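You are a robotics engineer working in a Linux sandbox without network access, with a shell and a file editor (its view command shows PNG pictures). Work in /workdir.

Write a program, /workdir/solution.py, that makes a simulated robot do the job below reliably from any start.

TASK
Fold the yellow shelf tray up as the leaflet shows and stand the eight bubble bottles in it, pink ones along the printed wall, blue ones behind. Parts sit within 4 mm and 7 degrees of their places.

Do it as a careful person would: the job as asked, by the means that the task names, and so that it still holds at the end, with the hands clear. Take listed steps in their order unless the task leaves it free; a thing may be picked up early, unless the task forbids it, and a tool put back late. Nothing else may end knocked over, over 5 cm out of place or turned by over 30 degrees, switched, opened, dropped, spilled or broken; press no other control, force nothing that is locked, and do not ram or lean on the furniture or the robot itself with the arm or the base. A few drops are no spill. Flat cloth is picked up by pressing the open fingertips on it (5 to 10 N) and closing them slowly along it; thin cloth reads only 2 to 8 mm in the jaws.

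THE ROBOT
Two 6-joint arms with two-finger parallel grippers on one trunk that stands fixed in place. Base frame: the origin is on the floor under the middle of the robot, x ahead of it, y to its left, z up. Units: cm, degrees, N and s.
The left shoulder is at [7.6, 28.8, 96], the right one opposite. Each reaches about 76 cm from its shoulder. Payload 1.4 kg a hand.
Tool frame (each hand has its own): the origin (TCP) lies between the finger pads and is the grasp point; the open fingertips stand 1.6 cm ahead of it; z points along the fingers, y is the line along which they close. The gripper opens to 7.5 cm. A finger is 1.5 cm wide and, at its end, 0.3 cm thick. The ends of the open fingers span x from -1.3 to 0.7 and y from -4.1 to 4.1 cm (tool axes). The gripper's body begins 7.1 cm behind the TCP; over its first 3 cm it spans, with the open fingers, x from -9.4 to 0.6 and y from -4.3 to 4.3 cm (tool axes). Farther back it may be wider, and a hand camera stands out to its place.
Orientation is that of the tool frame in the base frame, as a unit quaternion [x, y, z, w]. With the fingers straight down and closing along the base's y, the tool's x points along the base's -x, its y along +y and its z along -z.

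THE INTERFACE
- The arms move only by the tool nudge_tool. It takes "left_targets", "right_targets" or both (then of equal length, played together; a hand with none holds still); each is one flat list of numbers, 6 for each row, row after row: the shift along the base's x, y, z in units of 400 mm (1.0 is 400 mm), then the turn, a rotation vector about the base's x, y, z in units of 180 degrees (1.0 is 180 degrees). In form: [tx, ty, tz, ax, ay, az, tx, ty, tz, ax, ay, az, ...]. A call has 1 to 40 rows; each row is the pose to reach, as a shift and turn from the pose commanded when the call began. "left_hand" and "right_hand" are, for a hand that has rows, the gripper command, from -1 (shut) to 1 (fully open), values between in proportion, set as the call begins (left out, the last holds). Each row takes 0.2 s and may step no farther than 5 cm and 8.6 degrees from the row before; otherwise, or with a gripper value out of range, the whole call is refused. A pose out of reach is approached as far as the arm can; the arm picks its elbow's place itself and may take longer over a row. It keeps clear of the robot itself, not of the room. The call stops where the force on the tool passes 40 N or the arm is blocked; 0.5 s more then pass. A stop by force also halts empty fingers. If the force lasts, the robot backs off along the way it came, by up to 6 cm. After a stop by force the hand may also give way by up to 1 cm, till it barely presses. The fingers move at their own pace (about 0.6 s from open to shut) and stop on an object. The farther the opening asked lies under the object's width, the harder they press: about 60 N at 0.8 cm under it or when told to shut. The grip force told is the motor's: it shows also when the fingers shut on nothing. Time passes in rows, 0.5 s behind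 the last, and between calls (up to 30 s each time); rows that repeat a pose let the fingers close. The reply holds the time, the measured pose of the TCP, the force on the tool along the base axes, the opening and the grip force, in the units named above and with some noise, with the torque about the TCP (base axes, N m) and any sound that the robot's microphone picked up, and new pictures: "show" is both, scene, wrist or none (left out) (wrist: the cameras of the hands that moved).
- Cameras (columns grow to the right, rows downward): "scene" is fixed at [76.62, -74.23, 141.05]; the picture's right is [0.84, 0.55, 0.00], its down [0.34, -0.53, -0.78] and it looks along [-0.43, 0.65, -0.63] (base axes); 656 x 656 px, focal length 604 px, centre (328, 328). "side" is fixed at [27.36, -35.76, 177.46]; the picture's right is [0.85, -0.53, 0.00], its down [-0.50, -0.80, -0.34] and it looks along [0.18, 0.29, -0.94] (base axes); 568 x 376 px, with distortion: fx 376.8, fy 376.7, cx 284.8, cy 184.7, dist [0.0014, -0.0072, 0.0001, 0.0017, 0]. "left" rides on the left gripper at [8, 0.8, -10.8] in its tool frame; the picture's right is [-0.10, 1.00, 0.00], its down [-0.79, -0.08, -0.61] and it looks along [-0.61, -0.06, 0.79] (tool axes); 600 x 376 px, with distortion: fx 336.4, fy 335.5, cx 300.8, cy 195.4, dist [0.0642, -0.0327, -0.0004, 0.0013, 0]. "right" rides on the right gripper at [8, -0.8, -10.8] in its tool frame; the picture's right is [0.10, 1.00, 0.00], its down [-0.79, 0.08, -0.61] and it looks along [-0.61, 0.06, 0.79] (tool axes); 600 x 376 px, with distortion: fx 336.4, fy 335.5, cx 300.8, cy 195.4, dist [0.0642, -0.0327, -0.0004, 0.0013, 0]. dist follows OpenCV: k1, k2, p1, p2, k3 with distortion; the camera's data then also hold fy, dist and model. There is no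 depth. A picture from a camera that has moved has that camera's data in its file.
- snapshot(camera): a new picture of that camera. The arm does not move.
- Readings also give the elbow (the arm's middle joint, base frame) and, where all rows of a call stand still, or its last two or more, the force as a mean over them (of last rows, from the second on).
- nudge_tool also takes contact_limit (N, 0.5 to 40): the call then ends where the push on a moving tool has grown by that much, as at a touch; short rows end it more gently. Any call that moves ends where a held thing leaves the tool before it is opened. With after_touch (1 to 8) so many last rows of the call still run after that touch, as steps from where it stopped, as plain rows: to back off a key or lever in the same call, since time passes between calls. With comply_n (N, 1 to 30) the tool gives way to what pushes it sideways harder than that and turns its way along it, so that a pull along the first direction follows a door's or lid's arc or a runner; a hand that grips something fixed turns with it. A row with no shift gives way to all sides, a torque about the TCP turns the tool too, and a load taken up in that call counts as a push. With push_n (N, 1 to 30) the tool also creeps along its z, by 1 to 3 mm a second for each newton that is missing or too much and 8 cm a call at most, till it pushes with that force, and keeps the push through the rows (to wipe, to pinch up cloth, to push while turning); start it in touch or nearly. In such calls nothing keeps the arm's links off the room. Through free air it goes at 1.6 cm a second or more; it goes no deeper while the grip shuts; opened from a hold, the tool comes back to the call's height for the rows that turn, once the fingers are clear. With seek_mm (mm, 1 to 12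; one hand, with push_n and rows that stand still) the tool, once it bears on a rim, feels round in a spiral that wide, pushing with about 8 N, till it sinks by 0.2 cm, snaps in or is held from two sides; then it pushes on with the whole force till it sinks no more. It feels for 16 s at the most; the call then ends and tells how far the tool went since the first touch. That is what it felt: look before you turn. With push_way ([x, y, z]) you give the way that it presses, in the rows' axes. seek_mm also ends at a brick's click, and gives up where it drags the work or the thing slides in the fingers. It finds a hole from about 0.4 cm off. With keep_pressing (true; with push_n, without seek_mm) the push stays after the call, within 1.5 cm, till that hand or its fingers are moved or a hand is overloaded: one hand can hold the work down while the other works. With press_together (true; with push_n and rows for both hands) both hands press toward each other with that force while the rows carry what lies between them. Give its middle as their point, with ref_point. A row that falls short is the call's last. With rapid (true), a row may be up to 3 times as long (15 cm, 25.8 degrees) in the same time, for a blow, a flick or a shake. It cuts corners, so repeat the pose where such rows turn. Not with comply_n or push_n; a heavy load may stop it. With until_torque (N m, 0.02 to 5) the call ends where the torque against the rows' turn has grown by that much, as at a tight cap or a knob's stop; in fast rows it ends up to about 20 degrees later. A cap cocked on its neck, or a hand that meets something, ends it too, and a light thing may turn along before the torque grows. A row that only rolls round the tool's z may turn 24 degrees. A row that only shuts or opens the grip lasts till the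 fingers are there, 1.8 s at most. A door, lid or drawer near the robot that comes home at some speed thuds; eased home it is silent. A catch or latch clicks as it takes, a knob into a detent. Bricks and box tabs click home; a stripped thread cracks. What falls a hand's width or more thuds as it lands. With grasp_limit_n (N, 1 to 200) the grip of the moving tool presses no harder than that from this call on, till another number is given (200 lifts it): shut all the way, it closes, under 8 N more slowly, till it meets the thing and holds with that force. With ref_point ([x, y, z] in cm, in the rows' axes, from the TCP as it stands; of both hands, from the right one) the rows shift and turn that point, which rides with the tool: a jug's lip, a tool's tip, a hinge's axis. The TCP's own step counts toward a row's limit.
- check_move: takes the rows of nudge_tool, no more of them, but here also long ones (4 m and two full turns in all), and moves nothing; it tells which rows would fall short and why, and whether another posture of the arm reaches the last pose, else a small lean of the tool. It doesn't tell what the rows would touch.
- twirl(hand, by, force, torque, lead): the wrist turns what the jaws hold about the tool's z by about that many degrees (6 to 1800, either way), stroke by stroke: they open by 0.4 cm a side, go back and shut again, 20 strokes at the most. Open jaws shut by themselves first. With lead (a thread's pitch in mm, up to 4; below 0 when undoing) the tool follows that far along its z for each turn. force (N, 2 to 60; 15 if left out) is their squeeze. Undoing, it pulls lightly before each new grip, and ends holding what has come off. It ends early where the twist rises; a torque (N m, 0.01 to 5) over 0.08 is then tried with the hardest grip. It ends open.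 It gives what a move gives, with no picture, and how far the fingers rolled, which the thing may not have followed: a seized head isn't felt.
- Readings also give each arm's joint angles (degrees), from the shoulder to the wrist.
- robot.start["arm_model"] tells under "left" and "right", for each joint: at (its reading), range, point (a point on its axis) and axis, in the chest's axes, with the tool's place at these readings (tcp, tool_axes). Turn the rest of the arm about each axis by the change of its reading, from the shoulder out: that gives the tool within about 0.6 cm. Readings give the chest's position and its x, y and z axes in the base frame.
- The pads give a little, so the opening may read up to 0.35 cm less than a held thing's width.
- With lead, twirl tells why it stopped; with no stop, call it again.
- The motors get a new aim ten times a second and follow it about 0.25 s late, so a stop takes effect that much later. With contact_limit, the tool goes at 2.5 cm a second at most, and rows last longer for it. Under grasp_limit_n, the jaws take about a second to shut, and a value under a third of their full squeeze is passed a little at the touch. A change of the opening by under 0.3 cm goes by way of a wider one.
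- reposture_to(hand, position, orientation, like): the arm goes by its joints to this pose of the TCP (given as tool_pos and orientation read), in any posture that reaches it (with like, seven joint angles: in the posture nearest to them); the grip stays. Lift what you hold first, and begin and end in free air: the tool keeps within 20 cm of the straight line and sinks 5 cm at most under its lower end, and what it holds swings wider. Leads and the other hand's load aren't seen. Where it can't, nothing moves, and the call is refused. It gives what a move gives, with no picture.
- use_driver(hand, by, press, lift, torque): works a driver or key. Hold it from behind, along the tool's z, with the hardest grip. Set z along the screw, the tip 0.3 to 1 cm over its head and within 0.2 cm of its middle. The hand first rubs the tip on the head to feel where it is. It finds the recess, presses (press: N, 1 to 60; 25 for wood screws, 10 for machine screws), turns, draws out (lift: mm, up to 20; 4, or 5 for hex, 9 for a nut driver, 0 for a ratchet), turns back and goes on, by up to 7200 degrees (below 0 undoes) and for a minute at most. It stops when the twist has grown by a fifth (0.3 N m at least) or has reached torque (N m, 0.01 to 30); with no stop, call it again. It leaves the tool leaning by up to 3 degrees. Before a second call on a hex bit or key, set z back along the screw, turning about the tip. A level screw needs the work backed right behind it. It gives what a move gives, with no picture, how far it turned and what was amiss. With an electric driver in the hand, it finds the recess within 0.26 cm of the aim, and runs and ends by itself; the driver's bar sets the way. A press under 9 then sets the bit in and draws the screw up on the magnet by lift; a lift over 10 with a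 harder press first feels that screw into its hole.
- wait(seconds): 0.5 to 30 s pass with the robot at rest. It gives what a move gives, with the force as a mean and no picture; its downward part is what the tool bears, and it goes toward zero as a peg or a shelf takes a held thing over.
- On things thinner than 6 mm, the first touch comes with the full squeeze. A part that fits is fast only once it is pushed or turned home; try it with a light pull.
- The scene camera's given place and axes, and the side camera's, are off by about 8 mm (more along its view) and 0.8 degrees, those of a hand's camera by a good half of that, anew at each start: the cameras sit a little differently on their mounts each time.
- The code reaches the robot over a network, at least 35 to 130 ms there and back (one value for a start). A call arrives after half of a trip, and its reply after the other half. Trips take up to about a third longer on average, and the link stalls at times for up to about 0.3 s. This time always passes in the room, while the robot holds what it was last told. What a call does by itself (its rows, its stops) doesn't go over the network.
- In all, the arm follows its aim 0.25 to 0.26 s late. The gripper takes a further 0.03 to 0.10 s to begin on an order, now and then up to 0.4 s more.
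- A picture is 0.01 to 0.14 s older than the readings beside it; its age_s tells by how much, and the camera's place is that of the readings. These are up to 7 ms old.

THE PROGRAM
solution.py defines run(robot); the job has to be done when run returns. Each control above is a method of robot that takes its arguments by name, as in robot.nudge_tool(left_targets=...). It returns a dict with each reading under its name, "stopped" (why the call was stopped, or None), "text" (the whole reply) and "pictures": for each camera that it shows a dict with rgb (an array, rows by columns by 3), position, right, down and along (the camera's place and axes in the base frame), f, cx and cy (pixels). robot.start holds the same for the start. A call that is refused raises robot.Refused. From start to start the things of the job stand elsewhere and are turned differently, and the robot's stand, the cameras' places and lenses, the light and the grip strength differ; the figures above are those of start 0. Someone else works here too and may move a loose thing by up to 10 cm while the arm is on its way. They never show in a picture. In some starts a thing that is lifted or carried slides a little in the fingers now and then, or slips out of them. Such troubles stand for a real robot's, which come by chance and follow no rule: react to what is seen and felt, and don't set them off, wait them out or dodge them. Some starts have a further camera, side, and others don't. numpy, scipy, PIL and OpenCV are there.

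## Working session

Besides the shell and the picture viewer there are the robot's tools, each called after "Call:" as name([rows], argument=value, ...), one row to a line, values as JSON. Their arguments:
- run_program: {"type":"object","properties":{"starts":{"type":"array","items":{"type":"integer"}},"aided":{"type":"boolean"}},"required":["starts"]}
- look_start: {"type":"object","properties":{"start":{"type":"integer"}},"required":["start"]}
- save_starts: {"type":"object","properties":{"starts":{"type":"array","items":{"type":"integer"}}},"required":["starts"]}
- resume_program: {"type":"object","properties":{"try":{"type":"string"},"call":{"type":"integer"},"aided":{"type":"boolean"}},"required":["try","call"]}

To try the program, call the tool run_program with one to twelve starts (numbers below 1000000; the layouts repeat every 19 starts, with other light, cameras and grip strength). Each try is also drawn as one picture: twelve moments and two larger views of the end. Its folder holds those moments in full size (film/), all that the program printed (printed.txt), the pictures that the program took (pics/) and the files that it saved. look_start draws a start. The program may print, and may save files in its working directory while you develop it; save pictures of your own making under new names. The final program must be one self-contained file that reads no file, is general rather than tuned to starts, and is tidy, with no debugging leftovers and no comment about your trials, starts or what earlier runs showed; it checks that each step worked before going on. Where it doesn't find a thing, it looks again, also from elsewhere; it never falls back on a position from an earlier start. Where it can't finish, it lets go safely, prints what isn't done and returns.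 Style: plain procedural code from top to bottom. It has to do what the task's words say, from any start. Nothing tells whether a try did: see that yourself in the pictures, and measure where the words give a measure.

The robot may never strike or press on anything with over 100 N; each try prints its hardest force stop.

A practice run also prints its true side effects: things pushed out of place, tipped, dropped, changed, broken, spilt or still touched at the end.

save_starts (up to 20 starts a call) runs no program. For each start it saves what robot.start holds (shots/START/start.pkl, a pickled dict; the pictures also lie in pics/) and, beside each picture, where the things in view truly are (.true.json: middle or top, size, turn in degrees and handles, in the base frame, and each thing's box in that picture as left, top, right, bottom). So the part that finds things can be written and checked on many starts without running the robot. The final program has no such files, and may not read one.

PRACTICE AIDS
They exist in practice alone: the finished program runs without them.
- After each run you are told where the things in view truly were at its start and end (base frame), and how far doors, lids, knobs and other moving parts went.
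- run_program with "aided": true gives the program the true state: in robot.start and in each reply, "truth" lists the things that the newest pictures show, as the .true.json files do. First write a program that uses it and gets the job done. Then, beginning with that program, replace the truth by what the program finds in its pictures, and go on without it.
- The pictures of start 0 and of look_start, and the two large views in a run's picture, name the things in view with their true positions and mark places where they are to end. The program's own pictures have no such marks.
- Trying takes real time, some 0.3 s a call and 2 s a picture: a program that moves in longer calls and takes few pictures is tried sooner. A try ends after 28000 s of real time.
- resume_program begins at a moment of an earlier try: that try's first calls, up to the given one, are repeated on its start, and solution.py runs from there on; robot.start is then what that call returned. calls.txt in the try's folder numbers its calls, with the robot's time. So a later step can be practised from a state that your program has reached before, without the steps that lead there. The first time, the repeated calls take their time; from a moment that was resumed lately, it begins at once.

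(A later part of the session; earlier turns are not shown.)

```bash
cd /workdir && cat src/a_arms.py src/c_moves.py src/d0_survey.py src/g_run.py
```

```text
"""Fold a roll-end shelf tray and stand eight bottles in it.

Units are cm, degrees and N. The tray's frame has its origin on the table under the middle
of its floor, x toward the back wall, y toward the left end and z up.
"""
import re
from contextlib import suppress
from itertools import product

import cv2
import numpy as np
from scipy import ndimage
from scipy.optimize import least_squares
from scipy.spatial.transform import Rotation

HANDS = ("left", "right")
SIDE = {"left": 1, "right": -1}
OTHER = {"left": "right", "right": "left"}
JOINTS = [0, 1, 3, 4, 5, 6]
TABLE_Z = 74.0
UP = np.array([0.0, 0.0, 1.0])
DOWN = np.diag([-1.0, 1.0, -1.0])
TIP = np.array([0.6, 0.0, 1.6])
SERVO_GAIN = np.array([400.0, 420, 420, 13, 12, 10])
FLEX_SHARE = np.array([0.3, 0.3, 0.3, 0.13, 0.13, 0.13])
USUAL_OFFSETS = np.array([0, -0.5, 0.5, 0, 0, 0, 1.3, 0.8, 0.3, 0, 0.1])
OFFSET_SPREAD = np.array([0.5, 0.6, 0.6, 2.5, 2.5, 2.5, 0.3, 0.2, 1.0, 0.4, 0.2])

S = {}


class Trouble(Exception):
    """A step that could not be done."""


# ---------------------------------------------------------------- geometry

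def unit(v):
    v = np.asarray(v, float)
    return v / np.linalg.norm(v, axis=-1, keepdims=True)


def turn(axis, degrees):
    x, y, z = axis
    k = np.array([[0, -z, y], [z, 0, -x], [-y, x, 0]], float)
    a = np.radians(degrees)
    return np.eye(3) + np.sin(a) * k + (1 - np.cos(a)) * k @ k


def rot_x(degrees):
    return turn((1, 0, 0), degrees)


def rot_y(degrees):
    return turn((0, 1, 0), degrees)


def rot_z(degrees):
    return turn((0, 0, 1), degrees)


def rotvec(matrix):
    return Rotation.from_matrix(matrix).as_rotvec()


def from_rotvec(vector):
    return cv2.Rodrigues(np.asarray(vector, float))[0]


def pose(position, rotation=np.eye(3)):
    out = np.eye(4)
    out[:3, :3] = rotation
    out[:3, 3] = position
    return out


def inverse(frame):
    return pose(-frame[:3, :3].T @ frame[:3, 3], frame[:3, :3].T)


def apply(frame, points):
    return np.asarray(points, float) @ frame[:3, :3].T + frame[:3, 3]


def blend(a, b, t):
    swing = from_rotvec(t * rotvec(b[:3, :3] @ a[:3, :3].T))
    return pose(a[:3, 3] + t * (b[:3, 3] - a[:3, 3]), swing @ a[:3, :3])


def apart(a, b):
    """Distance and angle between two poses."""
    angle = np.degrees(np.linalg.norm(rotvec(b[:3, :3] @ a[:3, :3].T)))
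    return np.linalg.norm(b[:3, 3] - a[:3, 3]), angle


# ---------------------------------------------------------------- arms

def load_arms(start):
    chest = np.array(start["chest position"], float)
    for hand in HANDS:
        model = start["arm_model"][hand]
        axes = Rotation.from_matrix(np.array(model["tool_axes"]).T).as_matrix()
        S[hand] = {
            "at": np.array(model["at"])[JOINTS],
            "range": np.array(model["range"])[JOINTS],
            "points": np.array(model["point"])[JOINTS] + chest,
            "axes": unit(np.array(model["axis"])[JOINTS]),
            "home": pose(np.array(model["tcp"]) + chest, axes),
            "offsets": USUAL_OFFSETS,
            "bias": np.zeros(6),
            "drift": np.zeros(3),
            "adrift": False,
            "holds": False,
            "command": reading(hand, start),
            "joints": np.array(start[hand + "_joint angles"])[JOINTS],
        }


def reading(hand, reply):
    axes = Rotation.from_quat(reply[hand + "_orientation"]).as_matrix()
    return pose(reply[hand + "_tool_pos"], axes)


def forward(hand, joints):
    """The tool's pose, with each joint's place and axis."""
    arm = S[hand]
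    frame, points, axes = np.eye(4), [], []
    for point, axis, angle in zip(arm["points"], arm["axes"], joints - arm["at"]):
        points.append(apply(frame, point))
        axes.append(frame[:3, :3] @ axis)
        swing = turn(axis, angle)
        frame = frame @ pose(point - swing @ point, swing)
    return frame @ arm["home"], np.array(points), np.array(axes)


def true_forward(hand, joints, offsets=None):
    """The same with the arm's offsets: six zero errors, the sag of wrist and shoulder, and a shift."""
    offsets = S[hand]["offsets"] if offsets is None else offsets
    true = joints + offsets[:6]
    true[3] += offsets[6] * np.sin(np.radians(joints[1:4].sum()))
    true[1] += offsets[7] * np.sin(np.radians(joints[1]))
    frame, points, axes = forward(hand, true)
    return pose(offsets[8:]) @ frame, points + offsets[8:], axes


def solve(hand, goal, joints=None):
    """Joint readings that put the tool at goal, and how far they miss it."""
    arm = S[hand]
    if joints is None:
        dx, dy = goal[:2, 3] - arm["points"][0, :2]
        joints = np.array([np.degrees(np.arctan2(dy, dx)) * arm["axes"][0, 2], 30, 70, 50, 90, 0])
    low, high = arm["range"][:, 0] + [1, 1, 9, 1, 1, 1], arm["range"][:, 1] - 1
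    for _ in range(30):
        tool, points, axes = true_forward(hand, joints)
        error = np.r_[goal[:3, 3] - tool[:3, 3], 20 * rotvec(goal[:3, :3] @ tool[:3, :3].T)]
        if np.linalg.norm(error) < 0.01:
            break
        jacobian = np.vstack([np.cross(axes, tool[:3, 3] - points).T, 20 * axes.T])
        jacobian *= np.where(jacobian.T @ error > 0, joints < high, joints > low)
        step = np.degrees(np.linalg.solve(jacobian.T @ jacobian + np.eye(6), jacobian.T @ error))
        joints = np.clip(joints + step * 25 / max(25, np.abs(step).max()), low, high)
    return joints, np.linalg.norm(error)


def room(hand, goal):
    """Degrees that the tightest joint has to spare at goal; negative out of reach."""
    joints, miss = solve(hand, goal)
    if miss > 0.05:
        return -miss
    low, high = S[hand]["range"].T
    return min((joints - low - [0, 0, 14, 0, 0, 0]).min(), (high - joints).min())


def corrected(hand, read, joints, offsets=None, bias=0.0):
    """Where the tool truly is when the motors tell the pose read."""
    true = true_forward(hand, joints - FLEX_SHARE * bias, offsets)[0]
    return true @ inverse(forward(hand, joints)[0]) @ read


def tool(hand):
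    joints = np.array(S["reply"][hand + "_joint angles"])[JOINTS]
    return corrected(hand, reading(hand, S["reply"]), joints, bias=S[hand]["bias"])


def aim(hand):
    """Where the tool was last told to be."""
    return true_forward(hand, S[hand]["joints"])[0]


def joints_now(hand):
    """The joint angles, refined on the finer reading of the tool's pose."""
    joints = np.array(S["reply"][hand + "_joint angles"])[JOINTS]
    return solve(hand, tool(hand), joints)[0]


def bias_for(hand, goal, force, point=TIP):
    """The joint offsets with which the soft joints exert a force (base axes) at a point of the tool."""
    joints = solve(hand, goal, S[hand]["joints"])[0]
    frame, points, axes = true_forward(hand, joints)
    torques = np.cross(axes, apply(frame, point) - points) @ force / 100
    return np.degrees(torques / SERVO_GAIN) / (1 - FLEX_SHARE)


def line(start, goal, step=3.0, swing=6.5):
    distance, angle = apart(start, goal)
    count = max(1, int(np.ceil(distance / step)), int(np.ceil(angle / swing)))
    return [blend(start, goal, (i + 1) / count) for i in range(count)]


def through(hand, goals, step=3.0, swing=6.5):
    path = [aim(hand)]
    for goal in goals:
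        path += line(path[-1], goal, step, swing)
    return path[1:]


def targets(hand, commands):
    base = S[hand]["command"]
    rows = [np.r_[(row[:3, 3] - base[:3, 3]) / 40, rotvec(row[:3, :3] @ base[:3, :3].T) / np.pi] for row in commands]
    return np.concatenate(rows).tolist()


def allowed(hand, *goals):
    """Whether the robot would let the arm take these poses, for all that its own body is near."""
    commands = [forward(hand, solve(hand, goal)[0])[0] for goal in goals]
    return "fall short" not in S["robot"].check_move(**{hand + "_targets": targets(hand, commands)})["text"]


def call(control, **arguments):
    """Use one of the robot's controls, keep its reply and count the clicks that were heard."""
    try:
        reply = S["reply"] = getattr(S["robot"], control)(**arguments)
    except S["robot"].Refused as refusal:
        raise Trouble(f"the robot refused a move: {refusal}") from refusal
    S["clicks"] += str(reply.get("heard", "")).count("click")
    return reply


def rows_for(hand, path, bias):
    """The command, the joints and the bias of each row along a path, while the bias fades to a new one.

    On the way the arm may fall short of a pose; the last one it has to reach.
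    """
    arm = S[hand]
    rows = [(arm["command"], arm["joints"], arm["bias"])]
    steps = max(len(path), int(np.abs(bias - arm["bias"]).max() / 2) + 1)
    for step in range(1, steps + 1):
        goal = [aim(hand), *path][step * len(path) // steps]
        joints, miss = solve(hand, goal, rows[-1][1])
        if miss > (0.3 if step == steps else 8):
            raise Trouble(f"the {hand} arm cannot reach {goal[:3, 3].round(1)}")
        now = arm["bias"] + (bias - arm["bias"]) * step / steps
        rows += [(command, joints, now) for command in line(rows[-1][0], forward(hand, joints + now)[0], 4.9, 8.5)]
    return rows[1:]


def halt(paths, hold, biases):
    """After a stop, take both arms' measured poses as their commands; go on if jaws have merely let go of something."""
    goals = {hand: paths.get(hand, [aim(hand)])[-1:] for hand in HANDS}
    biases = {**{hand: S[hand]["bias"] for hand in HANDS if hand not in paths}, **biases}
    for hand in HANDS:
        S[hand].update(bias=np.zeros(6), command=reading(hand, S["reply"]), adrift=True)
        S[hand]["joints"] = joints_now(hand)
    emptied = re.search(r"(\w+) hand\): the held thing left", S["reply"]["stopped"])
    if not emptied or S[emptied[1]]["holds"]:
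        raise Trouble(S["reply"]["stopped"])
    play({hand: through(hand, goals[hand], 0.5, 3) for hand in HANDS}, None, hold, biases)


def play(paths, grips=None, hold=0, biases=None, **options):
    """Run the hands through their lists of poses; on the way they may fall a little short of one."""
    biases = biases or {}
    commands = {hand: rows_for(hand, path, biases.get(hand, np.zeros(6))) for hand, path in paths.items()}
    done, count = 0, max(map(len, commands.values())) + hold
    for hand, gap in (grips or {}).items():
        options[hand + "_hand"] = float(np.clip(gap / 3.75 - 1, -1, 1))
        S[hand]["adrift"] |= gap > 0 and S[hand]["bias"].any() and S["reply"][hand + "_grasp_force"] > 5
    while done < count:
        rows = {hand: (rows + rows[-1:] * count)[done:min(count, done + 40)] for hand, rows in commands.items()}
        for hand in rows:
            options[hand + "_targets"] = targets(hand, [row for row, _, _ in rows[hand]])
        reply = call("nudge_tool", **options)
        short = re.search(r"out of reach.*?row (\d+)(?:.*?short by ([\d.]+) cm)?", reply["text"])
        played = int(short[1]) if short else min(40, count - done)
        done += played
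        for hand in rows:
            S[hand]["command"], S[hand]["joints"], S[hand]["bias"] = rows[hand][played - 1]
            S[hand]["adrift"] |= bool(short)
        if reply["stopped"]:
            return halt(paths, hold, biases)
        if short and (done == count or float(short[2] or "inf") > 1.5):
            raise Trouble("a pose was out of reach")


def resync(hand):
    """After a stop the robot's aim is known only roughly: in free air, give it an absolute one."""
    arm = S[hand]
    command = forward(hand, arm["joints"])[0]
    call("reposture_to", hand=hand, position=command[:3, 3].tolist(), like=np.insert(arm["joints"], 2, 0).tolist(),
         orientation=Rotation.from_matrix(command[:3, :3]).as_quat().tolist())
    arm.update(command=command, bias=np.zeros(6), adrift=False)


def go(hand, *goals, step=3.0, swing=6.5, gap=None, bias=None, **options):
    grips = None if gap is None else {hand: gap}
    biases = None if bias is None else {hand: bias}
    play({hand: through(hand, goals, step, swing)}, grips, biases=biases, **options)


# ---------------------------------------------------------------- moves in the tray's frame

def tray():
    return tray_frame(S["place"])


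def lean(heading, tilt, side=0.0, roll=0.0):
    """Fingers down, then tipped sideways and toward a heading."""
    return rot_z(heading) @ rot_y(-tilt) @ rot_x(side) @ DOWN @ rot_z(roll)


def at(place, axes, point=TIP):
    """The tool's pose that brings one of its points to a place of the tray's frame."""
    return tray() @ pose(np.array(place, float) - axes @ point, axes)


def where(hand, point=TIP):
    return apply(inverse(tray()) @ tool(hand), point)


def jaw_gap(hand):
    return S["reply"][hand + "_finger_gap"]


def jaw_force(hand):
    return S["reply"][hand + "_grasp_force"]


def wait(seconds):
    call("wait", seconds=seconds)


def push(hand, place, axes, point=TIP, force=(0, 0, 0), hold=1, step=0.4, **options):
    """Move a point of the tool to a place, leaning on it with a force."""
    goal = at(place, axes, point)
    bias = bias_for(hand, goal, tray()[:3, :3] @ np.array(force, float), point)
    go(hand, goal, bias=bias, hold=hold, step=step, **options)


def press(hand, axes, point, force, **options):
    """Lean with a force on whatever a point of the tool touches."""
    push(hand, where(hand, point), axes, point, force, **options)


def rise(hand, height, **options):
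    go(hand, pose(height * UP) @ aim(hand), **options)


def settle(hand, goal, within=0.08):
    """Aim past a pose by as much as the soft arm stops short of it."""
    for _ in range(3):
        error = goal[:3, 3] - tool(hand)[:3, 3]
        if np.linalg.norm(error) < within:
            break
        go(hand, pose(aim(hand)[:3, 3] + np.clip(error, -0.8, 0.8), goal[:3, :3]), hold=1)


def rest_pose(hand):
    return pose((27, 36 * SIDE[hand], 97), lean(0, 15))


def reachable(hand, goal):
    """The nearest pose that the arm can take."""
    return true_forward(hand, solve(hand, goal)[0])[0]


def lifted(hand, end, level):
    return reachable(hand, pose(max(0.0, TABLE_Z + level - end[2, 3]) * UP) @ end)


def travel(hand, goal, level=9.0, **options):
    """Go to a pose by way of a level above the table."""
    start = aim(hand)
    if max(abs(start[1, 3]), abs(goal[1, 3])) > 27:
        level = max(level, 16.0)
    stops = [lifted(hand, end, level) for end in (start, goal)]
    if S[hand]["adrift"]:
        go(hand, stops[0])
        resync(hand)
    go(hand, *stops, goal, step=4.0, swing=8.0, **options)


def stand_by(hand, sx=1):
    """Bring the hand's camera over its own end of the tray, where it sees the side sx best."""
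    for back in range(12):
        goal = at((min(-3, 8 * sx) - back, 13 * SIDE[hand] - back * SIDE[hand] / 2, 14.5), lean(0, 1 + back, -12 * SIDE[hand]))
        if room(hand, goal) > 3:
            break
    travel(hand, goal, hold=1)
    go(hand, goal, gap=7.5, hold=1)


def let_go():
    """Open the jaws and bring both hands to rest, taking turns where one is in the other's way."""
    S.pop("holder", None)
    for hand in HANDS:
        if S[hand]["holds"] and jaw_gap(hand) > 2 and jaw_force(hand) > 5:
            with suppress(Trouble):
                rise(hand, TABLE_Z + CAP_HEIGHT + 0.7 - aim(hand)[2, 3], step=0.5, contact_limit=12)
        S[hand]["holds"] = False
        with suppress(Trouble):
            go(hand, aim(hand), gap=jaw_gap(hand) + 2.5, hold=3)
    for hand in 4 * sorted(HANDS, key=lambda hand: -tool(hand)[2, 3]):
        if apart(aim(hand), rest_pose(hand))[0] > 0.5 or S[hand]["adrift"]:
            with suppress(Trouble):
                travel(hand, rest_pose(hand))


def persist(step, *arguments):
    """Do a step; where it goes wrong, let go and begin it anew from what is seen then."""
    for tries_left in range(5, -1, -1):
        try:
            return step(*arguments)
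        except Trouble as trouble:
            print("\nRETRY", step.__name__, arguments, trouble)
            if not tries_left:
                raise
            let_go()


# ---------------------------------------------------------------- survey

def azimuth(hand, point):
    dx, dy = np.asarray(point)[:2] - S[hand]["points"][0, :2]
    return np.degrees(np.arctan2(dy, dx))


def overview(hand):
    """Pictures of the hand's half of the table."""
    views = []
    for x, y, heading in ((24, 34, 0), (35, 44, -55), (31, 10, -10), (36, 18, 70)):
        go(hand, pose((x, y * SIDE[hand], 98), lean(heading * SIDE[hand], 0)), step=4.5, swing=8, hold=1, gap=7.5)
        views.append(snap(hand))
    go(hand, rest_pose(hand), step=4.5, swing=8)
    return views


def sight_blank(hand):
    """Close views of the flat blank, each with the camera's pose in the tray's frame."""
    side, sightings, correction = SIDE[hand], [], None
    heading = azimuth(hand, S["place"]) - S["place"][2]
    for ahead, height, tilt, roll in ((-2, 17, 8, 0), (1, 10, 15, -45 * side), (-1, 9, 22, 30 * side), (2, 15, 15, -15 * side)):
        for back in range(20):
            goal = at(rot_z(heading) @ [ahead - back, 0, height + min(0.5 * back, 4)], lean(heading, tilt, roll=roll))
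            if room(hand, goal) > 4 and solve(hand, goal)[0][2] > 42:
                break
        go(hand, goal, step=4.5, swing=8, hold=1)
        view = snap(hand)
        camera = hand_camera(view)
        if correction is None:
            correction = tray() @ inverse(tray_frame(search_tray([view])[0]))
        sightings.append(sight(view, correction @ camera))
    go(hand, rest_pose(hand), step=4.5, swing=8)
    return sightings


def survey():
    """Find the blank, the bottles and the free part of the table, and learn the arms' errors on the way."""
    play({hand: through(hand, [rest_pose(hand)], 4.5, 8) for hand in HANDS}, dict.fromkeys(HANDS, 7.5))
    views = {hand: overview(hand) for hand in HANDS}
    for hand in HANDS:
        S[hand]["mount"] = fit_mount(views[hand])
    views = [dict(view, covered=mask_hands(view)) for hand in HANDS for view in views[hand]]
    S["place"], score = search_tray(views)
    if score < 0.4:
        raise Trouble("the blank is not in sight")
    close = sight_blank("left") + sight_blank("right")
    calibrate([sighting for sighting in close if sighting["agreeing"] > 70])
    sightings = [sighting for sighting in close + [sight(view, hand_camera(view)) for view in views] if sighting["agreeing"] > 70]
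    misfit = calibrate(sightings)
    print('rms', misfit, len(sightings), S["place"], S['left']['offsets'], S['right']['offsets'])
    if misfit > 2 or len(sightings) < 8:
        raise Trouble("the pictures of the blank do not agree")
    views += [sighting["view"] for sighting in close]
    S["bottles"] = find_bottles(views, "blue") + find_bottles(views, "pink")
    S["clearance"] = map_table(views, S["bottles"])
    return views


def find_tray():
    """Look for the tray all over the table."""
    let_go()
    S["place"], score = search_tray(overview("left") + overview("right"))
    if score < 0.4:
        raise Trouble("the tray is not in sight")


def inspect(hand, guesses=None, sx=1):
    """Look at the tray from above the hand's own end, and search for it if it is not there."""
    for _ in range(3):
        stand_by(hand, sx)
        if "holder" in S:
            feel_tray()
        angles = dict(S["angles"])
        if look(hand, guesses=guesses) > 0.35:
            if "holder" in S:
                note_grasp()
            return
        S["angles"], held = angles, "holder" in S
        find_tray()
        if held:
            break
    raise Trouble("the tray does not look as it should")


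# ---------------------------------------------------------------- the job

def begin_walls():
    """Make room, and raise the first long wall."""
    if "first wall" in S:
        inspect(S["wall hand"], span(("wall", S["first wall"]), 0, 110), S["first wall"])
    if "first wall" not in S or S["angles"]["wall", S["first wall"]] < 15:
        S["wall hand"], S["first wall"] = plan_walls()
    clear_room()
    raise_wall(S["wall hand"], S["first wall"])


def raise_walls():
    persist(begin_walls)
    persist(raise_wall, S["wall hand"], -S["first wall"])


def fold_ears():
    for hand in HANDS:
        for sx in (1, -1):
            persist(fold_ear, hand, sx)


def fold_ends():
    for hand in HANDS:
        persist(close_end, hand)


def fill_next():
    if len(S["bottles"]) < len(SLOTS):
        recount_bottles()
    for colour, slot in empty_slots()[:1]:
        fill_slot(colour, slot)
        align_bottles(hand_for(slot), 0.22)


def fill_tray():
    """Fill the places one by one, then look both halves over and make good what has moved meanwhile."""
    persist(plan_slots)
    for _ in range(3):
        for _ in empty_slots():
            persist(fill_next)
        for hand in HANDS:
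            persist(tidy_half, hand, 0.25)
        if not empty_slots() and all(np.linalg.norm(bottle["error"]) < 0.35 for bottle in placed_bottles()):
            return
    raise Trouble("not every bottle stands in its place")


def run(robot):
    S.clear()
    S.update(robot=robot, reply=robot.start, clicks=0, rolled={1: False, -1: False}, angles=dict.fromkeys(FOLDS, 0.0))
    load_arms(robot.start)
    steps = [("finding the things", lambda: persist(survey)), ("raising the long walls", raise_walls),
             ("folding the ears in", fold_ears), ("closing the end walls", fold_ends), ("standing the bottles in", fill_tray)]
    try:
        while steps:
            steps[0][1]()
            steps.pop(0)
    except Trouble as trouble:
        print(f"Gave up because {trouble}. Not done: {', '.join(name for name, _ in steps)}.")
    let_go()
```

```bash
cd /workdir && cat src/e_ends.py src/f_fallen.py; cat mk.sh dev/e50.py
```

```text
# ---------------------------------------------------------------- end walls

def tipped(sy, degrees, lift):
    """The holding hand's pose with the tray tipped about its end sy."""
    held, swing = inverse(tray()) @ holding_pose(), rot_x(-sy * degrees)
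    point = apply(held, TIP)
    height = lift + (swing @ (point - [0, sy * END_HINGE, 0]))[2]
    return at((point[0], point[1] - sy * degrees / 25, height), swing @ held[:3, :3])


def end_angles(sy, outer, top, inner):
    return {("outer", sy): outer, ("top", sy): top, ("inner", sy): inner}


def end_guesses(sy):
    """An end flap lying low, rolled over more or less and sprung back, or standing in its slots."""
    low = [end_angles(sy, outer, 1.5, 1.5) for outer in np.arange(1, 60, 3)]
    sprung = [end_angles(sy, outer, top, inner) for outer in range(42, 64, 4)
              for top in range(8, 66, 7) for inner in range(top, 66, 7)]
    return [*low, *sprung, end_angles(sy, 89.5, 84, 95)] if S["rolled"][sy] else low


def crease_end(hand):
    """Tip the tray so that the table bends the end flap up far enough for the fingers."""
    sy, holder = SIDE[hand], OTHER[hand]
    take_wall(holder, -1)
    move_tray(S["work"] - [0, 3 * sy, -10 * sy])
    travel(hand, rest_pose(hand))
    go(holder, tipped(sy, 0, 1.0))
    go(holder, *[tipped(sy, angle, 0.7) for angle in (20, 35, 45, 58)], step=1.2, swing=4, hold=1)
    wait(7)
    go(holder, *[tipped(sy, angle, 1.0) for angle in (45, 30, 15, 0)], step=1.5, swing=5, hold=1)
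    move_tray(S["work"])
    drop_wall()
    inspect(hand, end_guesses(sy))
    if S["angles"]["outer", sy] < 17:
        raise Trouble("an end flap still lies flat")


# Outer wall, top and inner wall angles; jaw gap, outward lean of the hand, force.
ROLL_STAGES = ((40, 6, 6, 0, 15, 2), (55, 12, 12, 0, 15, 2), (72, 20, 20, 1.5, 20, 3), (84, 30, 30, 3, 20, 3),
               (86, 38, 38, 4.5, 20, 4), (86, 46, 46, 4.5, 20, 5), (88, 54, 54, 4.3, 20, 6), (88, 62, 62, 3.8, 15, 6),
               (90, 70, 70, 3.2, 8, 4))


def jaw_tip(hand, gap):
    """The tip of the outer finger of a hand astride its own end wall; of the inner one for a negative gap."""
    return TIP + [0, SIDE[hand] * gap / 2, 0]


def roll_end(hand):
    """Lead the end flap over the ears with one finger while the other comes down outside the wall."""
    sy, axes = SIDE[hand], lean(0, 10, -15 * SIDE[hand])
    travel(hand, at((-2, sy * 22, 1.2), axes), gap=0, grasp_limit_n=200)
    S["rolled"][sy] = True
    for y, z in ((19.8, 1.5), (18.7, 3.3)):
        push(hand, (-2, sy * y, z), axes, force=(0, -sy * 2, 1))
    for outer, top, inner, gap, side, force in ROLL_STAGES:
        feel_tray()
        folds = end_angles(sy, outer, max(top, S["angles"]["top", sy]), max(inner, S["angles"]["inner", sy]))
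        flap = panel_frames({**S["angles"], **folds})["inner", sy]
        push(hand, apply(flap, (-2, sy * (INNER_HINGE + 3), -0.15)), lean(0, 10, -side * sy),
             jaw_tip(hand, -gap), force * flap[:3, 2], step=0.5, gap=gap, hold=2)
    full(hand, 'roll')


def retake_end(hand):
    """Push a flap that was rolled and has sprung back upright, and close the other finger over it."""
    sy = SIDE[hand]
    travel(hand, at((-2, sy * 16, 2.8), lean(0, 10, -25 * sy), jaw_tip(hand, 7)), gap=7, grasp_limit_n=200)
    for y, z, gap, side in ((13, 2.8, 7, 25), (11.8, 3.4, 7, 25), (10.7, 3.6, 7, 25), (10.7, 3.6, 5.6, 20),
                            (10.7, 3.4, 4.4, 12), (10.7, 2.6, 3.4, 4)):
        push(hand, (-2, sy * y, z), lean(0, 10, -side * sy), jaw_tip(hand, gap), (0, -sy * 4, 0), gap=gap, hold=2)


def pinch_end(hand):
    """Squeeze the end wall near its foot, then ease the grip and draw it down until the tabs click; gives its middle."""
    sy, axes, middle = SIDE[hand], lean(0, 10), None
    feel_tray()
    for y, z, gap in ((9.3, 2.4, 3.2), (9.2, 1.3, 3.2), (9.7, 1.3, 2.2)):
        push(hand, (-2, sy * y, z), axes, gap=gap, hold=3)
    for squeeze in (15, 22, 10, 30, 15):
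        push(hand, (-2, sy * 10.2, 1.5), axes, gap=0, hold=7)
        thickness = jaw_gap(hand)
        full(hand, 'pinch')
        if thickness < 1.1:
            middle = where(hand)
            push(hand, middle, axes, force=(0, 0, -26), gap=0, grasp_limit_n=squeeze, hold=6)
            full(hand, squeeze)
        push(hand, (-2, sy * 10.2, 1.7 if thickness < 1.1 else 1.1), axes, gap=thickness + 0.35, hold=3, grasp_limit_n=200)
        if S["clicks"] >= 2:
            break
    go(hand, aim(hand), gap=2.5, hold=3)
    rise(hand, 6, step=1.5)
    if middle is None:
        raise Trouble("an inner wall did not come upright")
    return middle


def press_rim(hand, middle):
    """Press the rim of the end wall down with shut fingers."""
    sy, axes = SIDE[hand], lean(0, 10)
    for inward in (0.2, 0.0, 0.4):
        above = at((0, middle[1] - sy * inward, 6.3), axes)
        go(hand, above, gap=0, hold=4)
        settle(hand, above)
        spot = apply(inverse(tray()) @ aim(hand), TIP) * [1, 1, 0]
        for force in (6, 14, 22):
            push(hand, spot + 5.3 * UP, axes, force=(0, 0, -force), hold=3)
            if where(hand)[2] < 4.6:
                break
        full(hand, force)
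        on_rim = where(hand)[2] > 4.6
        go(hand, above, step=0.6)
        if on_rim and S["clicks"] >= 2:
            return
    raise Trouble("the tabs of an end wall did not click")


def close_end(hand):
    sy = SIDE[hand]
    inspect(hand, end_guesses(sy))
    if S["angles"]["outer", sy] < 17:
        crease_end(hand)
    take_wall(OTHER[hand], -1, 6.5)
    move_tray(S["work"] - [0, 2 * sy, 0])
    set_tray(89, force=10)
    inspect(hand)
    if S["angles"]["outer", sy] < 80:
        S["clicks"] = 0
        (roll_end if S["angles"]["top", sy] + S["angles"]["inner", sy] < 85 else retake_end)(hand)
    else:
        travel(hand, at((-2, sy * 10, 6.5), lean(0, 10)), gap=4.5)
        push(hand, (-2, sy * 10, 2.4), lean(0, 10), step=1.0)
    press_rim(hand, pinch_end(hand))
    S["angles"].update(end_angles(sy, 89.5, 89, 90))
    inspect(hand)
    drop_wall()


# ---------------------------------------------------------------- fallen bottles

WRIST = np.array(list(product((-6, 8), (-6, 6), (-13, -24))))
HAND_POINTS = np.concatenate([((part[:, None] + part) / 2).reshape(-1, 3)
                              for part in (PALM, STALK, WRIST, FINGER + [0, 2.6, 0], (FINGER + [0, 2.6, 0]) * [1, -1, 1])])


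def cap_pose(x, y, z, heading, tilt):
    axes = lean(heading, tilt)
    return pose((x, y, z) - axes @ CAP_POINT, axes)


def headroom(points):
    """How far points stay from the standing bottles and the tray's walls; well below zero under the table."""
    height = points[:, 2] - TABLE_Z
    bottles = np.maximum(spacing(points, S["bottles"]) - BODY_RADIUS, height - BOTTLE_HEIGHT)
    walls = np.maximum(np.abs(outside_box(points, S["place"], WALL_HINGE, END_HINGE)), height - WALL_HEIGHT)
    return np.minimum(np.minimum(bottles, walls), 3 * height)


def righting_ways(hand, frame, spot):
    """Ways for the jaws on the cap of a fallen bottle that stand it on a spot or lay it there crosswise, with costs."""
    axis, cap = frame[:3, 2], apply(frame, CAP_HEIGHT * UP)
    slope, ahead = np.degrees(np.arccos(axis[2])), azimuth(hand, cap)
    for side, tilt in [*product([1], range(-40, 30, 10)), *product([-1], (-40, -30, -20, 0))]:
        heading = (np.degrees(np.arctan2(side * axis[1], side * axis[0])) - ahead + 180) % 360 - 180 + ahead
        start = [*cap, heading, side * tilt]
        ends = [(CAP_HEIGHT, yaw, tilt + slope) for yaw in range(-90, 91, 30) if tilt + slope < 65]
        ends += [(BODY_RADIUS, yaw, tilt + slope - 90) for yaw in (-90, 90)]
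        for (height, yaw, final), lift in product(ends, (5, 8, 14)):
            end = [*(spot + height * UP), azimuth(hand, spot) + yaw, side * final]
            way = [cap_pose(*row) for row in (start, *np.linspace(start, end, 7) + [0, 0, lift, 0, 0], end)]
            body = apply(inverse(way[0]) @ frame, np.outer(range(1, 10, 2), UP))
            free = [stop @ pose(-back * UP) for stop in (way[0], way[-1]) for back in (3.5, 7)]
            hand_room = min(headroom(apply(stop, HAND_POINTS)).min() for stop in way + free)
            body_room = min(headroom(apply(stop, body)).min() - BODY_RADIUS for stop in way[1:])
            cost = lift / 20 + abs(final) / 100 + abs(end[3] - heading) / 300 + (height < CAP_HEIGHT)
            yield cost - 2 * min(hand_room, 1.2) - min(body_room, 0.8), way


def view_fallen(views, colour, frame):
    """Look at a fallen bottle from two sides; gives its pose anew."""
    middle = apply(frame, BOTTLE_HEIGHT / 2 * UP)
    hand = hand_for(middle)
    for side in (20, -20):
        axes = lean(azimuth(hand, middle), 10, side)
        goal = lifted(hand, pose(middle - 15 * axes[:, 2], axes), 17)
        if allowed(hand, goal):
            travel(hand, goal, level=17, gap=7.5, hold=1)
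            views = views + [snap(hand)]
    frame = find_fallen(views, colour)
    if frame is None:
        raise Trouble("a fallen bottle was not where it had been seen")
    return frame


def right_bottle(colour, frame):
    """Take a fallen bottle by its cap and stand it up, or first turn it so that this can be done."""
    hand = hand_for(frame[:3, 3])
    margins = [S["clearance"] - 6, outside_box(GRID, S["place"], 12, 21), 3 - np.abs(reach(hand, GRID) - 33),
               20 - np.abs(GRID[..., 1] - 25 * SIDE[hand])]
    spots = [best_spot([*margins, spacing(GRID, S["bottles"]) - gap], frame[:3, 3]) for gap in (14, 9)]
    for _, way in sorted((plan for spot in spots for plan in righting_ways(hand, frame, spot)), key=lambda plan: plan[0]):
        over = way[0] @ pose(-7 * UP)
        if all(room(hand, goal) > 2 for goal in (way[-1] @ pose(-5.5 * UP), *way[::-1], over)) and allowed(hand, over, *way):
            break
    else:
        raise Trouble("a fallen bottle is out of reach")
    print('\n right', round(_, 1), way[0][:3, 2], way[1][2, 3] - way[0][2, 3], way[-1][:3, 3], way[-1][:3, 2], end='')
    travel(hand, over, level=21, gap=7.5, hold=1, grasp_limit_n=200)
    view = snap(hand)
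    dump('fallen', view, colour, frame)
    spread = np.array([0.8, 0.8, 0.15, 0.03, 0.03, 0.1])
    seen, agreeing = fit_bottle([view], [hand_camera(view)], colour, frame, spread, (24, 16, 10, 6, 4))
    print(' close', agreeing, apply(seen, 5.9 * UP), seen[:3, 2], end='')
    if agreeing < 10:
        raise Trouble("a fallen bottle was not where it had been seen")
    way[:2] = [seen @ inverse(frame) @ stop for stop in way[:2]]
    grip_cap(hand, way[0], 5.2)
    go(hand, *way[1:-1], pose(UP) @ way[-1], step=1.5, swing=5, hold=1)
    settle(hand, way[-1], 0.15)
    release(hand)


def recount_bottles():
    """Look all over the table for the bottles that are not in their places yet, and stand up those that fell."""
    for _ in range(6):
        let_go()
        views, S["bottles"] = overview("left") + overview("right"), placed_bottles()
        dump('recount', views)
        missing = {colour: 4 - sum(bottle["colour"] == colour for bottle in S["bottles"]) for colour in CAP_COLOUR}
        for colour in CAP_COLOUR:
            found = find_bottles(views, colour, missing[colour], spacing(GRID, placed_bottles()) > 3.5)
            S["bottles"] += found
            missing[colour] -= len(found)
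        print('\nrecount', missing)
        for colour in CAP_COLOUR:
            frame = find_fallen(views, colour) if missing[colour] else None
            if frame is not None:
                right_bottle(colour, view_fallen(views, colour, frame))
                break
        else:
            return
#!/bin/bash
# mk.sh experiment [checkpoint]
cat src/*.py dev/x_dev.py > solution.py
if [ -n "$2" ]; then python3 -c "
import base64,zlib,sys; print('STATE='+repr(base64.b64encode(zlib.compress(open('$2','rb').read())).decode()))" >> solution.py; fi
cat $1 >> solution.py
import builtins
LOG=[]
def print(*a,end='\n',sep=' '):
    t=sep.join(str(x) for x in a)+end; LOG.append(t)
    if any(w in t for w in ('RETRY','SHORT','TROUBLE','thud','recount',' right ',' fallen')): builtins.print(f"@{S['robot'].n}",t.strip().replace('the force on the tool passed its limit','F').split('(the readings')[0][:130])
def run(robot):
    try:
        begin(robot); stages('survey raise_walls fold_ears fold_ends fill_tray')
    except Trouble as e: print('TROUBLE',e)
    except Exception:
        import traceback; builtins.print(traceback.format_exc()[-700:])
    finally:
        open('log.txt','w').write(''.join(LOG))
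    let_go()
    call('nudge_tool',left_targets=[0.]*6,show='scene')
    try: builtins.print('WORST',round(max(np.linalg.norm(terror(s)) for _,s in SLOTS),2))
    except Exception: pass
```

```bash
cd /workdir && grep -n "BOTTLE_HEIGHT\|CAP_RADIUS\|BODY_RADIUS\|CAP_HEIGHT\|CAP_POINT" src/*.py | cut -c1-190 | head -50; cat dev/sub.py
```

```text
src/b_w_table.py:7:BODY_RADIUS, CAP_RADIUS, BOTTLE_HEIGHT = 2.1, 1.45, 11.8
src/b_w_table.py:44:        free |= np.linalg.norm(GRID - bottle["at"], axis=-1) < BODY_RADIUS + 1.5
src/b_w_table.py:70:    for radius, heights in ((BODY_RADIUS, np.linspace(1, 6, 8)), (CAP_RADIUS, (10.1, 10.7, 11.3))):
src/b_w_table.py:74:    for radius, height, end in ((2.0, 0.3, -1), (CAP_RADIUS, 9.62, -1), (CAP_RADIUS - 0.03, BOTTLE_HEIGHT - 0.03, 1)):
src/b_w_table.py:106:        return shifted(frame, z * spread, apply(frame, (0, 0, BOTTLE_HEIGHT - 1)))
src/b_w_table.py:146:        mask_cylinder(view["covered"], view, inverse(hand_camera(view)) @ pose(bottle["at"]), BODY_RADIUS + 0.3, (0, 11))
src/b_w_table.py:149:        height = BODY_RADIUS * np.sin(np.radians(slope)) + 4 * np.cos(np.radians(slope))
src/c_moves.py:101:                rise(hand, TABLE_Z + CAP_HEIGHT + 0.7 - aim(hand)[2, 3], step=0.5, contact_limit=12)
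src/f_bottles.py:5:CAP_HEIGHT, CAP_POINT = 10.7, np.array([-0.15, 0, 0.7])
src/f_bottles.py:19:    return pose(point + (CAP_HEIGHT + lift) * UP - axes @ CAP_POINT, axes)
src/f_bottles.py:70:    cap = seen_at(view, view[CAP_COLOUR[bottle["colour"]]], bottle["at"][None] + CAP_HEIGHT * UP)
src/f_bottles.py:91:    print('gap', jaw_gap(hand), _, apply(inverse(tool(hand)) @ frame, CAP_HEIGHT * UP), end='')
src/f_bottles.py:220:        mask_cylinder(view["bottle"], view, frame, CAP_RADIUS + 0.5, (9.2, 12.1))
src/f_bottles.py:306:    held[1, 3] -= apply(held, CAP_HEIGHT * UP)[1]
src/f_fallen.py:12:    return pose((x, y, z) - axes @ CAP_POINT, axes)
src/f_fallen.py:18:    bottles = np.maximum(spacing(points, S["bottles"]) - BODY_RADIUS, height - BOTTLE_HEIGHT)
src/f_fallen.py:25:    axis, cap = frame[:3, 2], apply(frame, CAP_HEIGHT * UP)
src/f_fallen.py:30:        ends = [(CAP_HEIGHT, yaw, tilt + slope) for yaw in range(-90, 91, 30) if tilt + slope < 65]
src/f_fallen.py:31:        ends += [(BODY_RADIUS, yaw, tilt + slope - 90) for yaw in (-90, 90)]
src/f_fallen.py:38:            body_room = min(headroom(apply(stop, body)).min() - BODY_RADIUS for stop in way[1:])
src/f_fallen.py:39:            cost = lift / 20 + abs(final) / 100 + abs(end[3] - heading) / 300 + (height < CAP_HEIGHT)
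src/f_fallen.py:45:    middle = apply(frame, BOTTLE_HEIGHT / 2 * UP)
def sub(path,a,b):
    s=open(path).read(); assert s.count(a)==1,(path,a,s.count(a)); open(path,'w').write(s.replace(a,b))
A,B,BW,C,D0,D,E,F,G=['/workdir/src/'+n+'.py' for n in 'a_arms b_vision b_w_table c_moves d0_survey d_fold e_ends f_bottles g_run'.split()]
```

```bash
cd /workdir && cat src/d_fold.py
```

```text
# ---------------------------------------------------------------- long walls

WALL_HEIGHT = WALL_EDGE - WALL_HINGE
FLAT_CORNERS = ((11.5, 5.5), (10.2, 12.7), (8.5, 15.2), (5, 21), (-5, 21), (-5.5, 15))


def on_wall(sx, y, angle, height=WALL_HEIGHT):
    angle = np.radians(angle)
    return np.array([sx * (WALL_HINGE + height * np.cos(angle)), y, CARD / 2 + height * np.sin(angle)])


def astride(hand, sx, roll):
    """Jaws across a long wall, leaning to the hand's own side and rolled outward."""
    return rot_y(roll * sx) @ lean(-90 * SIDE[hand], 35)


def fingertip(hand, sx, gap):
    """The tip of the finger on the side sx of a hand astride a long wall."""
    return TIP + [0, sx * SIDE[hand] * gap / 2, 0]


def touch_wall_edge(hand, sx, y, roll):
    axes, outer = astride(hand, sx, roll), fingertip(hand, sx, 7.2)
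    travel(hand, at((sx * 11, y, 0.8), axes, outer), level=2.5, gap=7.2, hold=1, grasp_limit_n=200)
    for z in (0.25, 0.0, -0.25):
        push(hand, (sx * 11, y, z), axes, outer, (0, 0, -3), hold=2)
        if S["reply"][hand + "_force"][2] > 8:
            break
    for force in (5, 7):
        push(hand, where(hand, outer) - [sx * 0.7, 0, 0], axes, outer, (-sx * force, 0, -2))
        note('touch', hand, tip=outer)
        if sx * where(hand, outer)[0] < WALL_EDGE + 0.25:
            break


def prise_wall(hand, sx, y):
    """One finger pins the floor while the other lifts the wall's edge, to give the crease a first set."""
    touch_wall_edge(hand, sx, y, 5)
    inner, force = fingertip(hand, -sx, 7.2), (-sx * 10, 0, -19)
    push(hand, [*where(hand, inner)[:2], 0.2], astride(hand, sx, 2), inner, (-sx * 7, 0, -13), swing=1)
    for roll in (1, 0, -3, -6, -9, -12, -15, -18, -21, -24, -26):
        inner = fingertip(hand, -sx, jaw_gap(hand))
        press(hand, astride(hand, sx, roll), inner, force, swing=1.2, gap=0, grasp_limit_n=11, hold=1 if roll > -6 else 5)
        if jaw_gap(hand) < 5:
            break
    else:
        wait(5)
        note(roll, hand)
        press(hand, astride(hand, sx, -12), inner, (-sx * 5, 0, -15), swing=2)
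    press(hand, astride(hand, sx, -5), inner, (0, 0, -5), swing=3, gap=7.5)
    rise(hand, 1, hold=1)
    note('rest', hand, True)


def sweep_wall(hand, sx, y):
    """Carry the edge of a wall that stands clear of the table up its arc."""
    touch_wall_edge(hand, sx, y, 10)
    outer, angle = fingertip(hand, sx, 7.2), 20
    for _ in range(16):
        place = [on_wall(sx, y, min(angle + 20, 85))[0], y, min(on_wall(sx, y, angle + 14)[2] - 1.4, 3.0)]
        axes = astride(hand, sx, min(10, (90 - angle) / 4))
        push(hand, place, axes, outer, (-sx * min(7, 9 - angle / 14), 0, 3 - angle / 30), step=0.3, hold=3)
        reach = sx * where(hand, outer)[0] - WALL_HINGE - 1.5 * sx * axes[0, 2] - 0.1
        angle = max(angle + 3, np.degrees(np.arccos(np.clip(reach / WALL_HEIGHT, -1, 1))))
        note(round(angle), hand)
        if angle > 76:
            break
    wait(3)
    push(hand, on_wall(sx, y, 90, 2.2) - [sx * 1.6, 0, 0], astride(hand, sx, 0), force=(-sx * 2, 0, -1))
    note('back', hand)


def pinch_wall(hand, sx, y, angle):
    push(hand, on_wall(sx, y, angle, 2.0), astride(hand, sx, 90 - angle), force=(0, 0, -2), step=0.3,
         gap=0, grasp_limit_n=70, hold=6)
    note('pinch', hand, tip=TIP)
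    if not 0.08 < jaw_gap(hand) < 0.8:
        raise Trouble("the wall is not in the jaws")
    S["angles"]["wall", sx] = wall_in_hand(hand, sx)
    S["holder"], S[hand]["holds"] = (hand, sx), True
    note_grasp()


def wall_in_hand(hand, sx):
    """Take the tray's place from the wall in the jaws; gives the wall's angle."""
    held = inverse(tray()) @ tool(hand)
    normal, point = held[:3, 1] * np.sign(held[0, 1]), apply(held, TIP)
    yaw = np.degrees(np.arctan2(normal[1], normal[0]))
    foot = point + rot_z(yaw) @ [(point[2] - CARD / 2) * normal[2] / np.hypot(*normal[:2]), 0, 0]
    middle = foot - rot_z(yaw) @ [sx * WALL_HINGE, foot[1], 0]
    S["place"] = np.array([*apply(tray(), middle)[:2], S["place"][2] + yaw])
    return 90 + sx * np.degrees(np.arcsin(normal[2]))


def about_hinge(sx, degrees):
    """The motion that folds a long wall further by some degrees."""
    point, swing = np.array([sx * WALL_HINGE, 0, CARD / 2]), rot_y(-sx * degrees)
    return tray() @ pose(point - swing @ point, swing) @ inverse(tray())


def bear(hand, goal, force, **options):
    """Go to a pose while leaning with a force given in the tray's axes."""
    go(hand, goal, bias=bias_for(hand, goal, tray()[:3, :3] @ np.array(force, float)), **options)


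def holder_axes(hand, sx):
    """How the other hand leans while it holds the floor for a hand that raises a wall."""
    choices = [lean(0, tilt + 8 * sx, 25 * SIDE[hand]) for tilt in (7, 12, 17, 22, 27)]
    return max(choices, key=lambda axes: min(15, *(room(OTHER[hand], at((0, 0, z), axes)) for z in (0, 9))))


def hold_floor(hand, axes, force):
    travel(hand, at((0, 0, 1.4), axes), gap=0, grasp_limit_n=200)
    push(hand, (0, 0, CARD), axes, force=(0, 0, -9))
    press(hand, axes, TIP, force)


def lift_wall(hand, sx):
    """Bring a wall that still lies low upright and into the jaws, while the other hand holds the floor."""
    name, y, place, axes = ("wall", sx), 5.5 * SIDE[hand], S["place"], holder_axes(hand, sx)
    hold_floor(OTHER[hand], axes, (3 * sx, 0, -12))
    for _ in range(8):
        travel(hand, at((sx * 8, y, 6), astride(hand, sx, 5)), level=18 if where(hand)[2] > 15 else 6, gap=7.2, hold=1)
        if look(hand, guesses=span(name, 0, 45)) < 0.35 or np.linalg.norm((S["place"] - place)[:2]) > 2.5:
            raise Trouble("the tray has moved")
        if S["angles"][name] > 15:
            break
        prise_wall(hand, sx, y)
    press(OTHER[hand], axes, TIP, (3 * sx, 0, -17))
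    sweep_wall(hand, sx, y)
    pinch_wall(hand, sx, y, 90)
    travel(OTHER[hand], rest_pose(OTHER[hand]))


def raise_wall(hand, sx):
    """Raise a long wall, bring the tray to where the arm has room, and bend the wall on until it stays upright."""
    name = ("wall", sx)
    inspect(hand, span(name, 0, 110), sx)
    if S["angles"][name] < 45:
        lift_wall(hand, sx)
    else:
        take_wall(hand, sx, 5.5)
    move_tray(S["bending place"])
    for angle in (105, 120, 132, 140, 147):
        set_tray(angle, 7, step=0.4)
        note(angle, hand)
    wait(8)
    drop_wall()
    S["angles"].update({("ear", sx, sy): -8.0 for sy in (1, -1)})
    S["angles"]["wall", -sx] = min(S["angles"]["wall", -sx], 73.0)
    inspect(hand, span(name, 0, 110), sx)
    if S["angles"][name] < 78:
        raise Trouble("a long wall did not stay up")


def free_margin(place, points):
    """How far the table stays free round some points of a tray at a place, up to what is needed."""
    return min(3.0, clearance(apply(tray_frame(place), np.c_[points, np.zeros(len(points))])).min())


def roomiest(y, yaw, points):
    """The place for the tray, within the arms' best reach, that leaves these points the most free table."""
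    places = [np.array([x, y, yaw], float) for x in range(36, 45)]
    return max(places, key=lambda place: free_margin(place, points) - 0.1 * abs(place[0] - 41))


def plan_walls():
    """Choose the hand that raises the walls, the wall to begin with, and where to do the rest."""
    plans = []
    for hand in HANDS:
        for sx in (-1, 1):
            side, y = SIDE[hand], 5.5 * SIDE[hand]
            poses = [at((sx * 8, y, 8), astride(hand, sx, 5)),
                     at((sx * 11, y, 0), astride(hand, sx, 10), fingertip(hand, sx, 7.2)),
                     at((sx * 4.5, y, 0.2), astride(hand, sx, -21), fingertip(hand, -sx, 6))]
            holding = at((0, 0, 0), holder_axes(hand, sx))
            spare = min(room(OTHER[hand], holding), *(room(hand, goal) for goal in poses))
            flat = [(-sx * x, sy * y) for x, y in FLAT_CORNERS for sy in (1, -1)]
            place = roomiest(-4 * side, 17 * side, flat)
            margins = [free_margin(stop, flat) for stop in np.linspace(S["place"], place, 5)]
            score = min(spare, 18) / 3 + 2 * free_margin(S["place"], [(sx * 11.5, y)]) + margins[-1] + 2 * np.mean(margins)
            score -= 20 * (not allowed(hand, *poses)) + abs(place[2] - S["place"][2]) / 40
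            print(hand, sx, round(spare), place, np.round(margins,1), round(score,1))
            plans.append((score, hand, sx, place))
    _, hand, sx, S["bending place"] = max(plans, key=lambda plan: plan[0])
    S["work"] = roomiest(0, 0, [(sx * x, sy * y) for x, y in ((9, 14), (7, 24)) for sx in (1, -1) for sy in (1, -1)])
    return hand, sx


# ---------------------------------------------------------------- holding the tray by a long wall

def take_wall(hand, sx, out=4.0):
    """Grip a raised wall, with the jaws as nearly along it as the arm can reach."""
    y, angle = out * SIDE[hand], S["angles"]["wall", sx]
    for roll in np.linspace(90 - angle, -5, 6):
        axes = astride(hand, sx, roll)
        above = at(on_wall(sx, y, angle, 2.0) + 4.5 * rot_y(sx * roll) @ UP, axes)
        if room(hand, above) > 5:
            break
    travel(hand, above, gap=4.5 + (90 - angle - roll) / 25, grasp_limit_n=200)
    push(hand, on_wall(sx, y, angle, 2.0), axes, step=1.0)
    pinch_wall(hand, sx, y, 90 - roll)


def note_grasp():
    """Remember how the holding hand sits on its wall, as if that stood upright."""
    hand, sx = S["holder"]
    S["grasp"] = inverse(tray()) @ about_hinge(sx, 90 - S["angles"]["wall", sx]) @ tool(hand)


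def holding_pose():
    sx = S["holder"][1]
    return about_hinge(sx, S["angles"]["wall", sx] - 90) @ tray() @ S["grasp"]


def set_tray(angle, force=8, step=1.2):
    """Press the tray on the table at its place, with the wall in the hand at an angle."""
    hand, sx = S["holder"]
    S["angles"]["wall", sx] = angle
    bear(hand, holding_pose(), (0, 0, -force), step=step, swing=3, hold=1)


def move_tray(place):
    set_tray(88, 3)
    S["place"] = np.array(place, float)
    set_tray(88, 3)


def feel_tray():
    """Let the tray's place follow the hand that holds it."""
    now, meant = tool(S["holder"][0]), holding_pose()
    yaw = np.degrees(rotvec(now[:3, :3] @ meant[:3, :3].T)[2])
    middle = apply(now, TIP) + rot_z(yaw) @ (tray()[:3, 3] - apply(meant, TIP))
    S["place"] = np.array([*middle[:2], S["place"][2] + yaw])


def drop_wall():
    set_tray(87, 2, step=0.6)
    feel_tray()
    hand, _ = S.pop("holder")
    S[hand]["holds"] = False
    go(hand, aim(hand), gap=3.5, hold=2)
    rise(hand, 7)


# ---------------------------------------------------------------- ears

def on_ear(sx, sy, angle):
    """Where the fingertip stands to hold an ear at an angle, and the way it pushes."""
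    frame = panel_frames({**S["angles"], ("ear", sx, sy): angle})["ear", sx, sy]
    way = unit(frame[:3, 2] * [1, 1, 0])
    touch = apply(frame, (sx * (WALL_HINGE + 4.0), sy * (EAR_HINGE + 3.2), 0))
    middle = touch - way * (1.4 * abs(way[0]) + 0.8 * abs(way[1]))
    return np.array([middle[0], middle[1] - sy * 0.4, touch[2] - 2.4]), way


def bend_ear(hand, sx, goal):
    sy, axes, point = SIDE[hand], lean(0, 15 + 5 * sx, -15 * SIDE[hand]), np.array([0.05, 0, 1.6])
    angles = np.arange(-30, 181, 5)
    places = np.array([on_ear(sx, sy, angle)[0] for angle in angles])
    travel(hand, at(places[0], axes, point), level=9, gap=0, grasp_limit_n=200)
    S["angles"]["ear", sx, sy] = 45.0
    go(hand, *[at(place, axes, point) for place in places[2:26:2]], step=1.0)
    target = 100
    for _ in range(9):
        feel_tray()
        angle = angles[np.linalg.norm(places[:, :2] - where(hand, point)[:2], axis=1).argmin()]
        note(angle, hand)
        if angle >= goal:
            break
        target = min(target + 18, goal + 50, angle + 50)
        place, way = on_ear(sx, sy, min(target, goal + 5))
        push(hand, place, axes, point, way * (2 + max(0, target - goal) / 12), step=0.5)
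    wait(7)
    note('held', hand)
    go(hand, *[at(on_ear(sx, sy, angle)[0], axes, point) for angle in (120, 100, 70)], step=0.8, hold=1)
    rise(hand, 6)
    note('rest', hand, True)


def fold_ear(hand, sx):
    """Push an ear in at the hand's own end, while the other hand holds its wall."""
    name = ("ear", sx, SIDE[hand])
    inspect(hand, span(name, -15, 150) if S["angles"][name] > 15 else None, sx)
    take_wall(OTHER[hand], sx)
    move_tray(S["work"])
    set_tray(86)
    inspect(hand, sx=sx)
    for goal in (142 - 3 * sx, 150, 155):
        if S["angles"][name] < 80:
            bend_ear(hand, sx, goal)
            inspect(hand, span(name, -15, 150), sx)
    drop_wall()
    if S["angles"][name] < 75:
        raise Trouble("an ear did not stay in")
```

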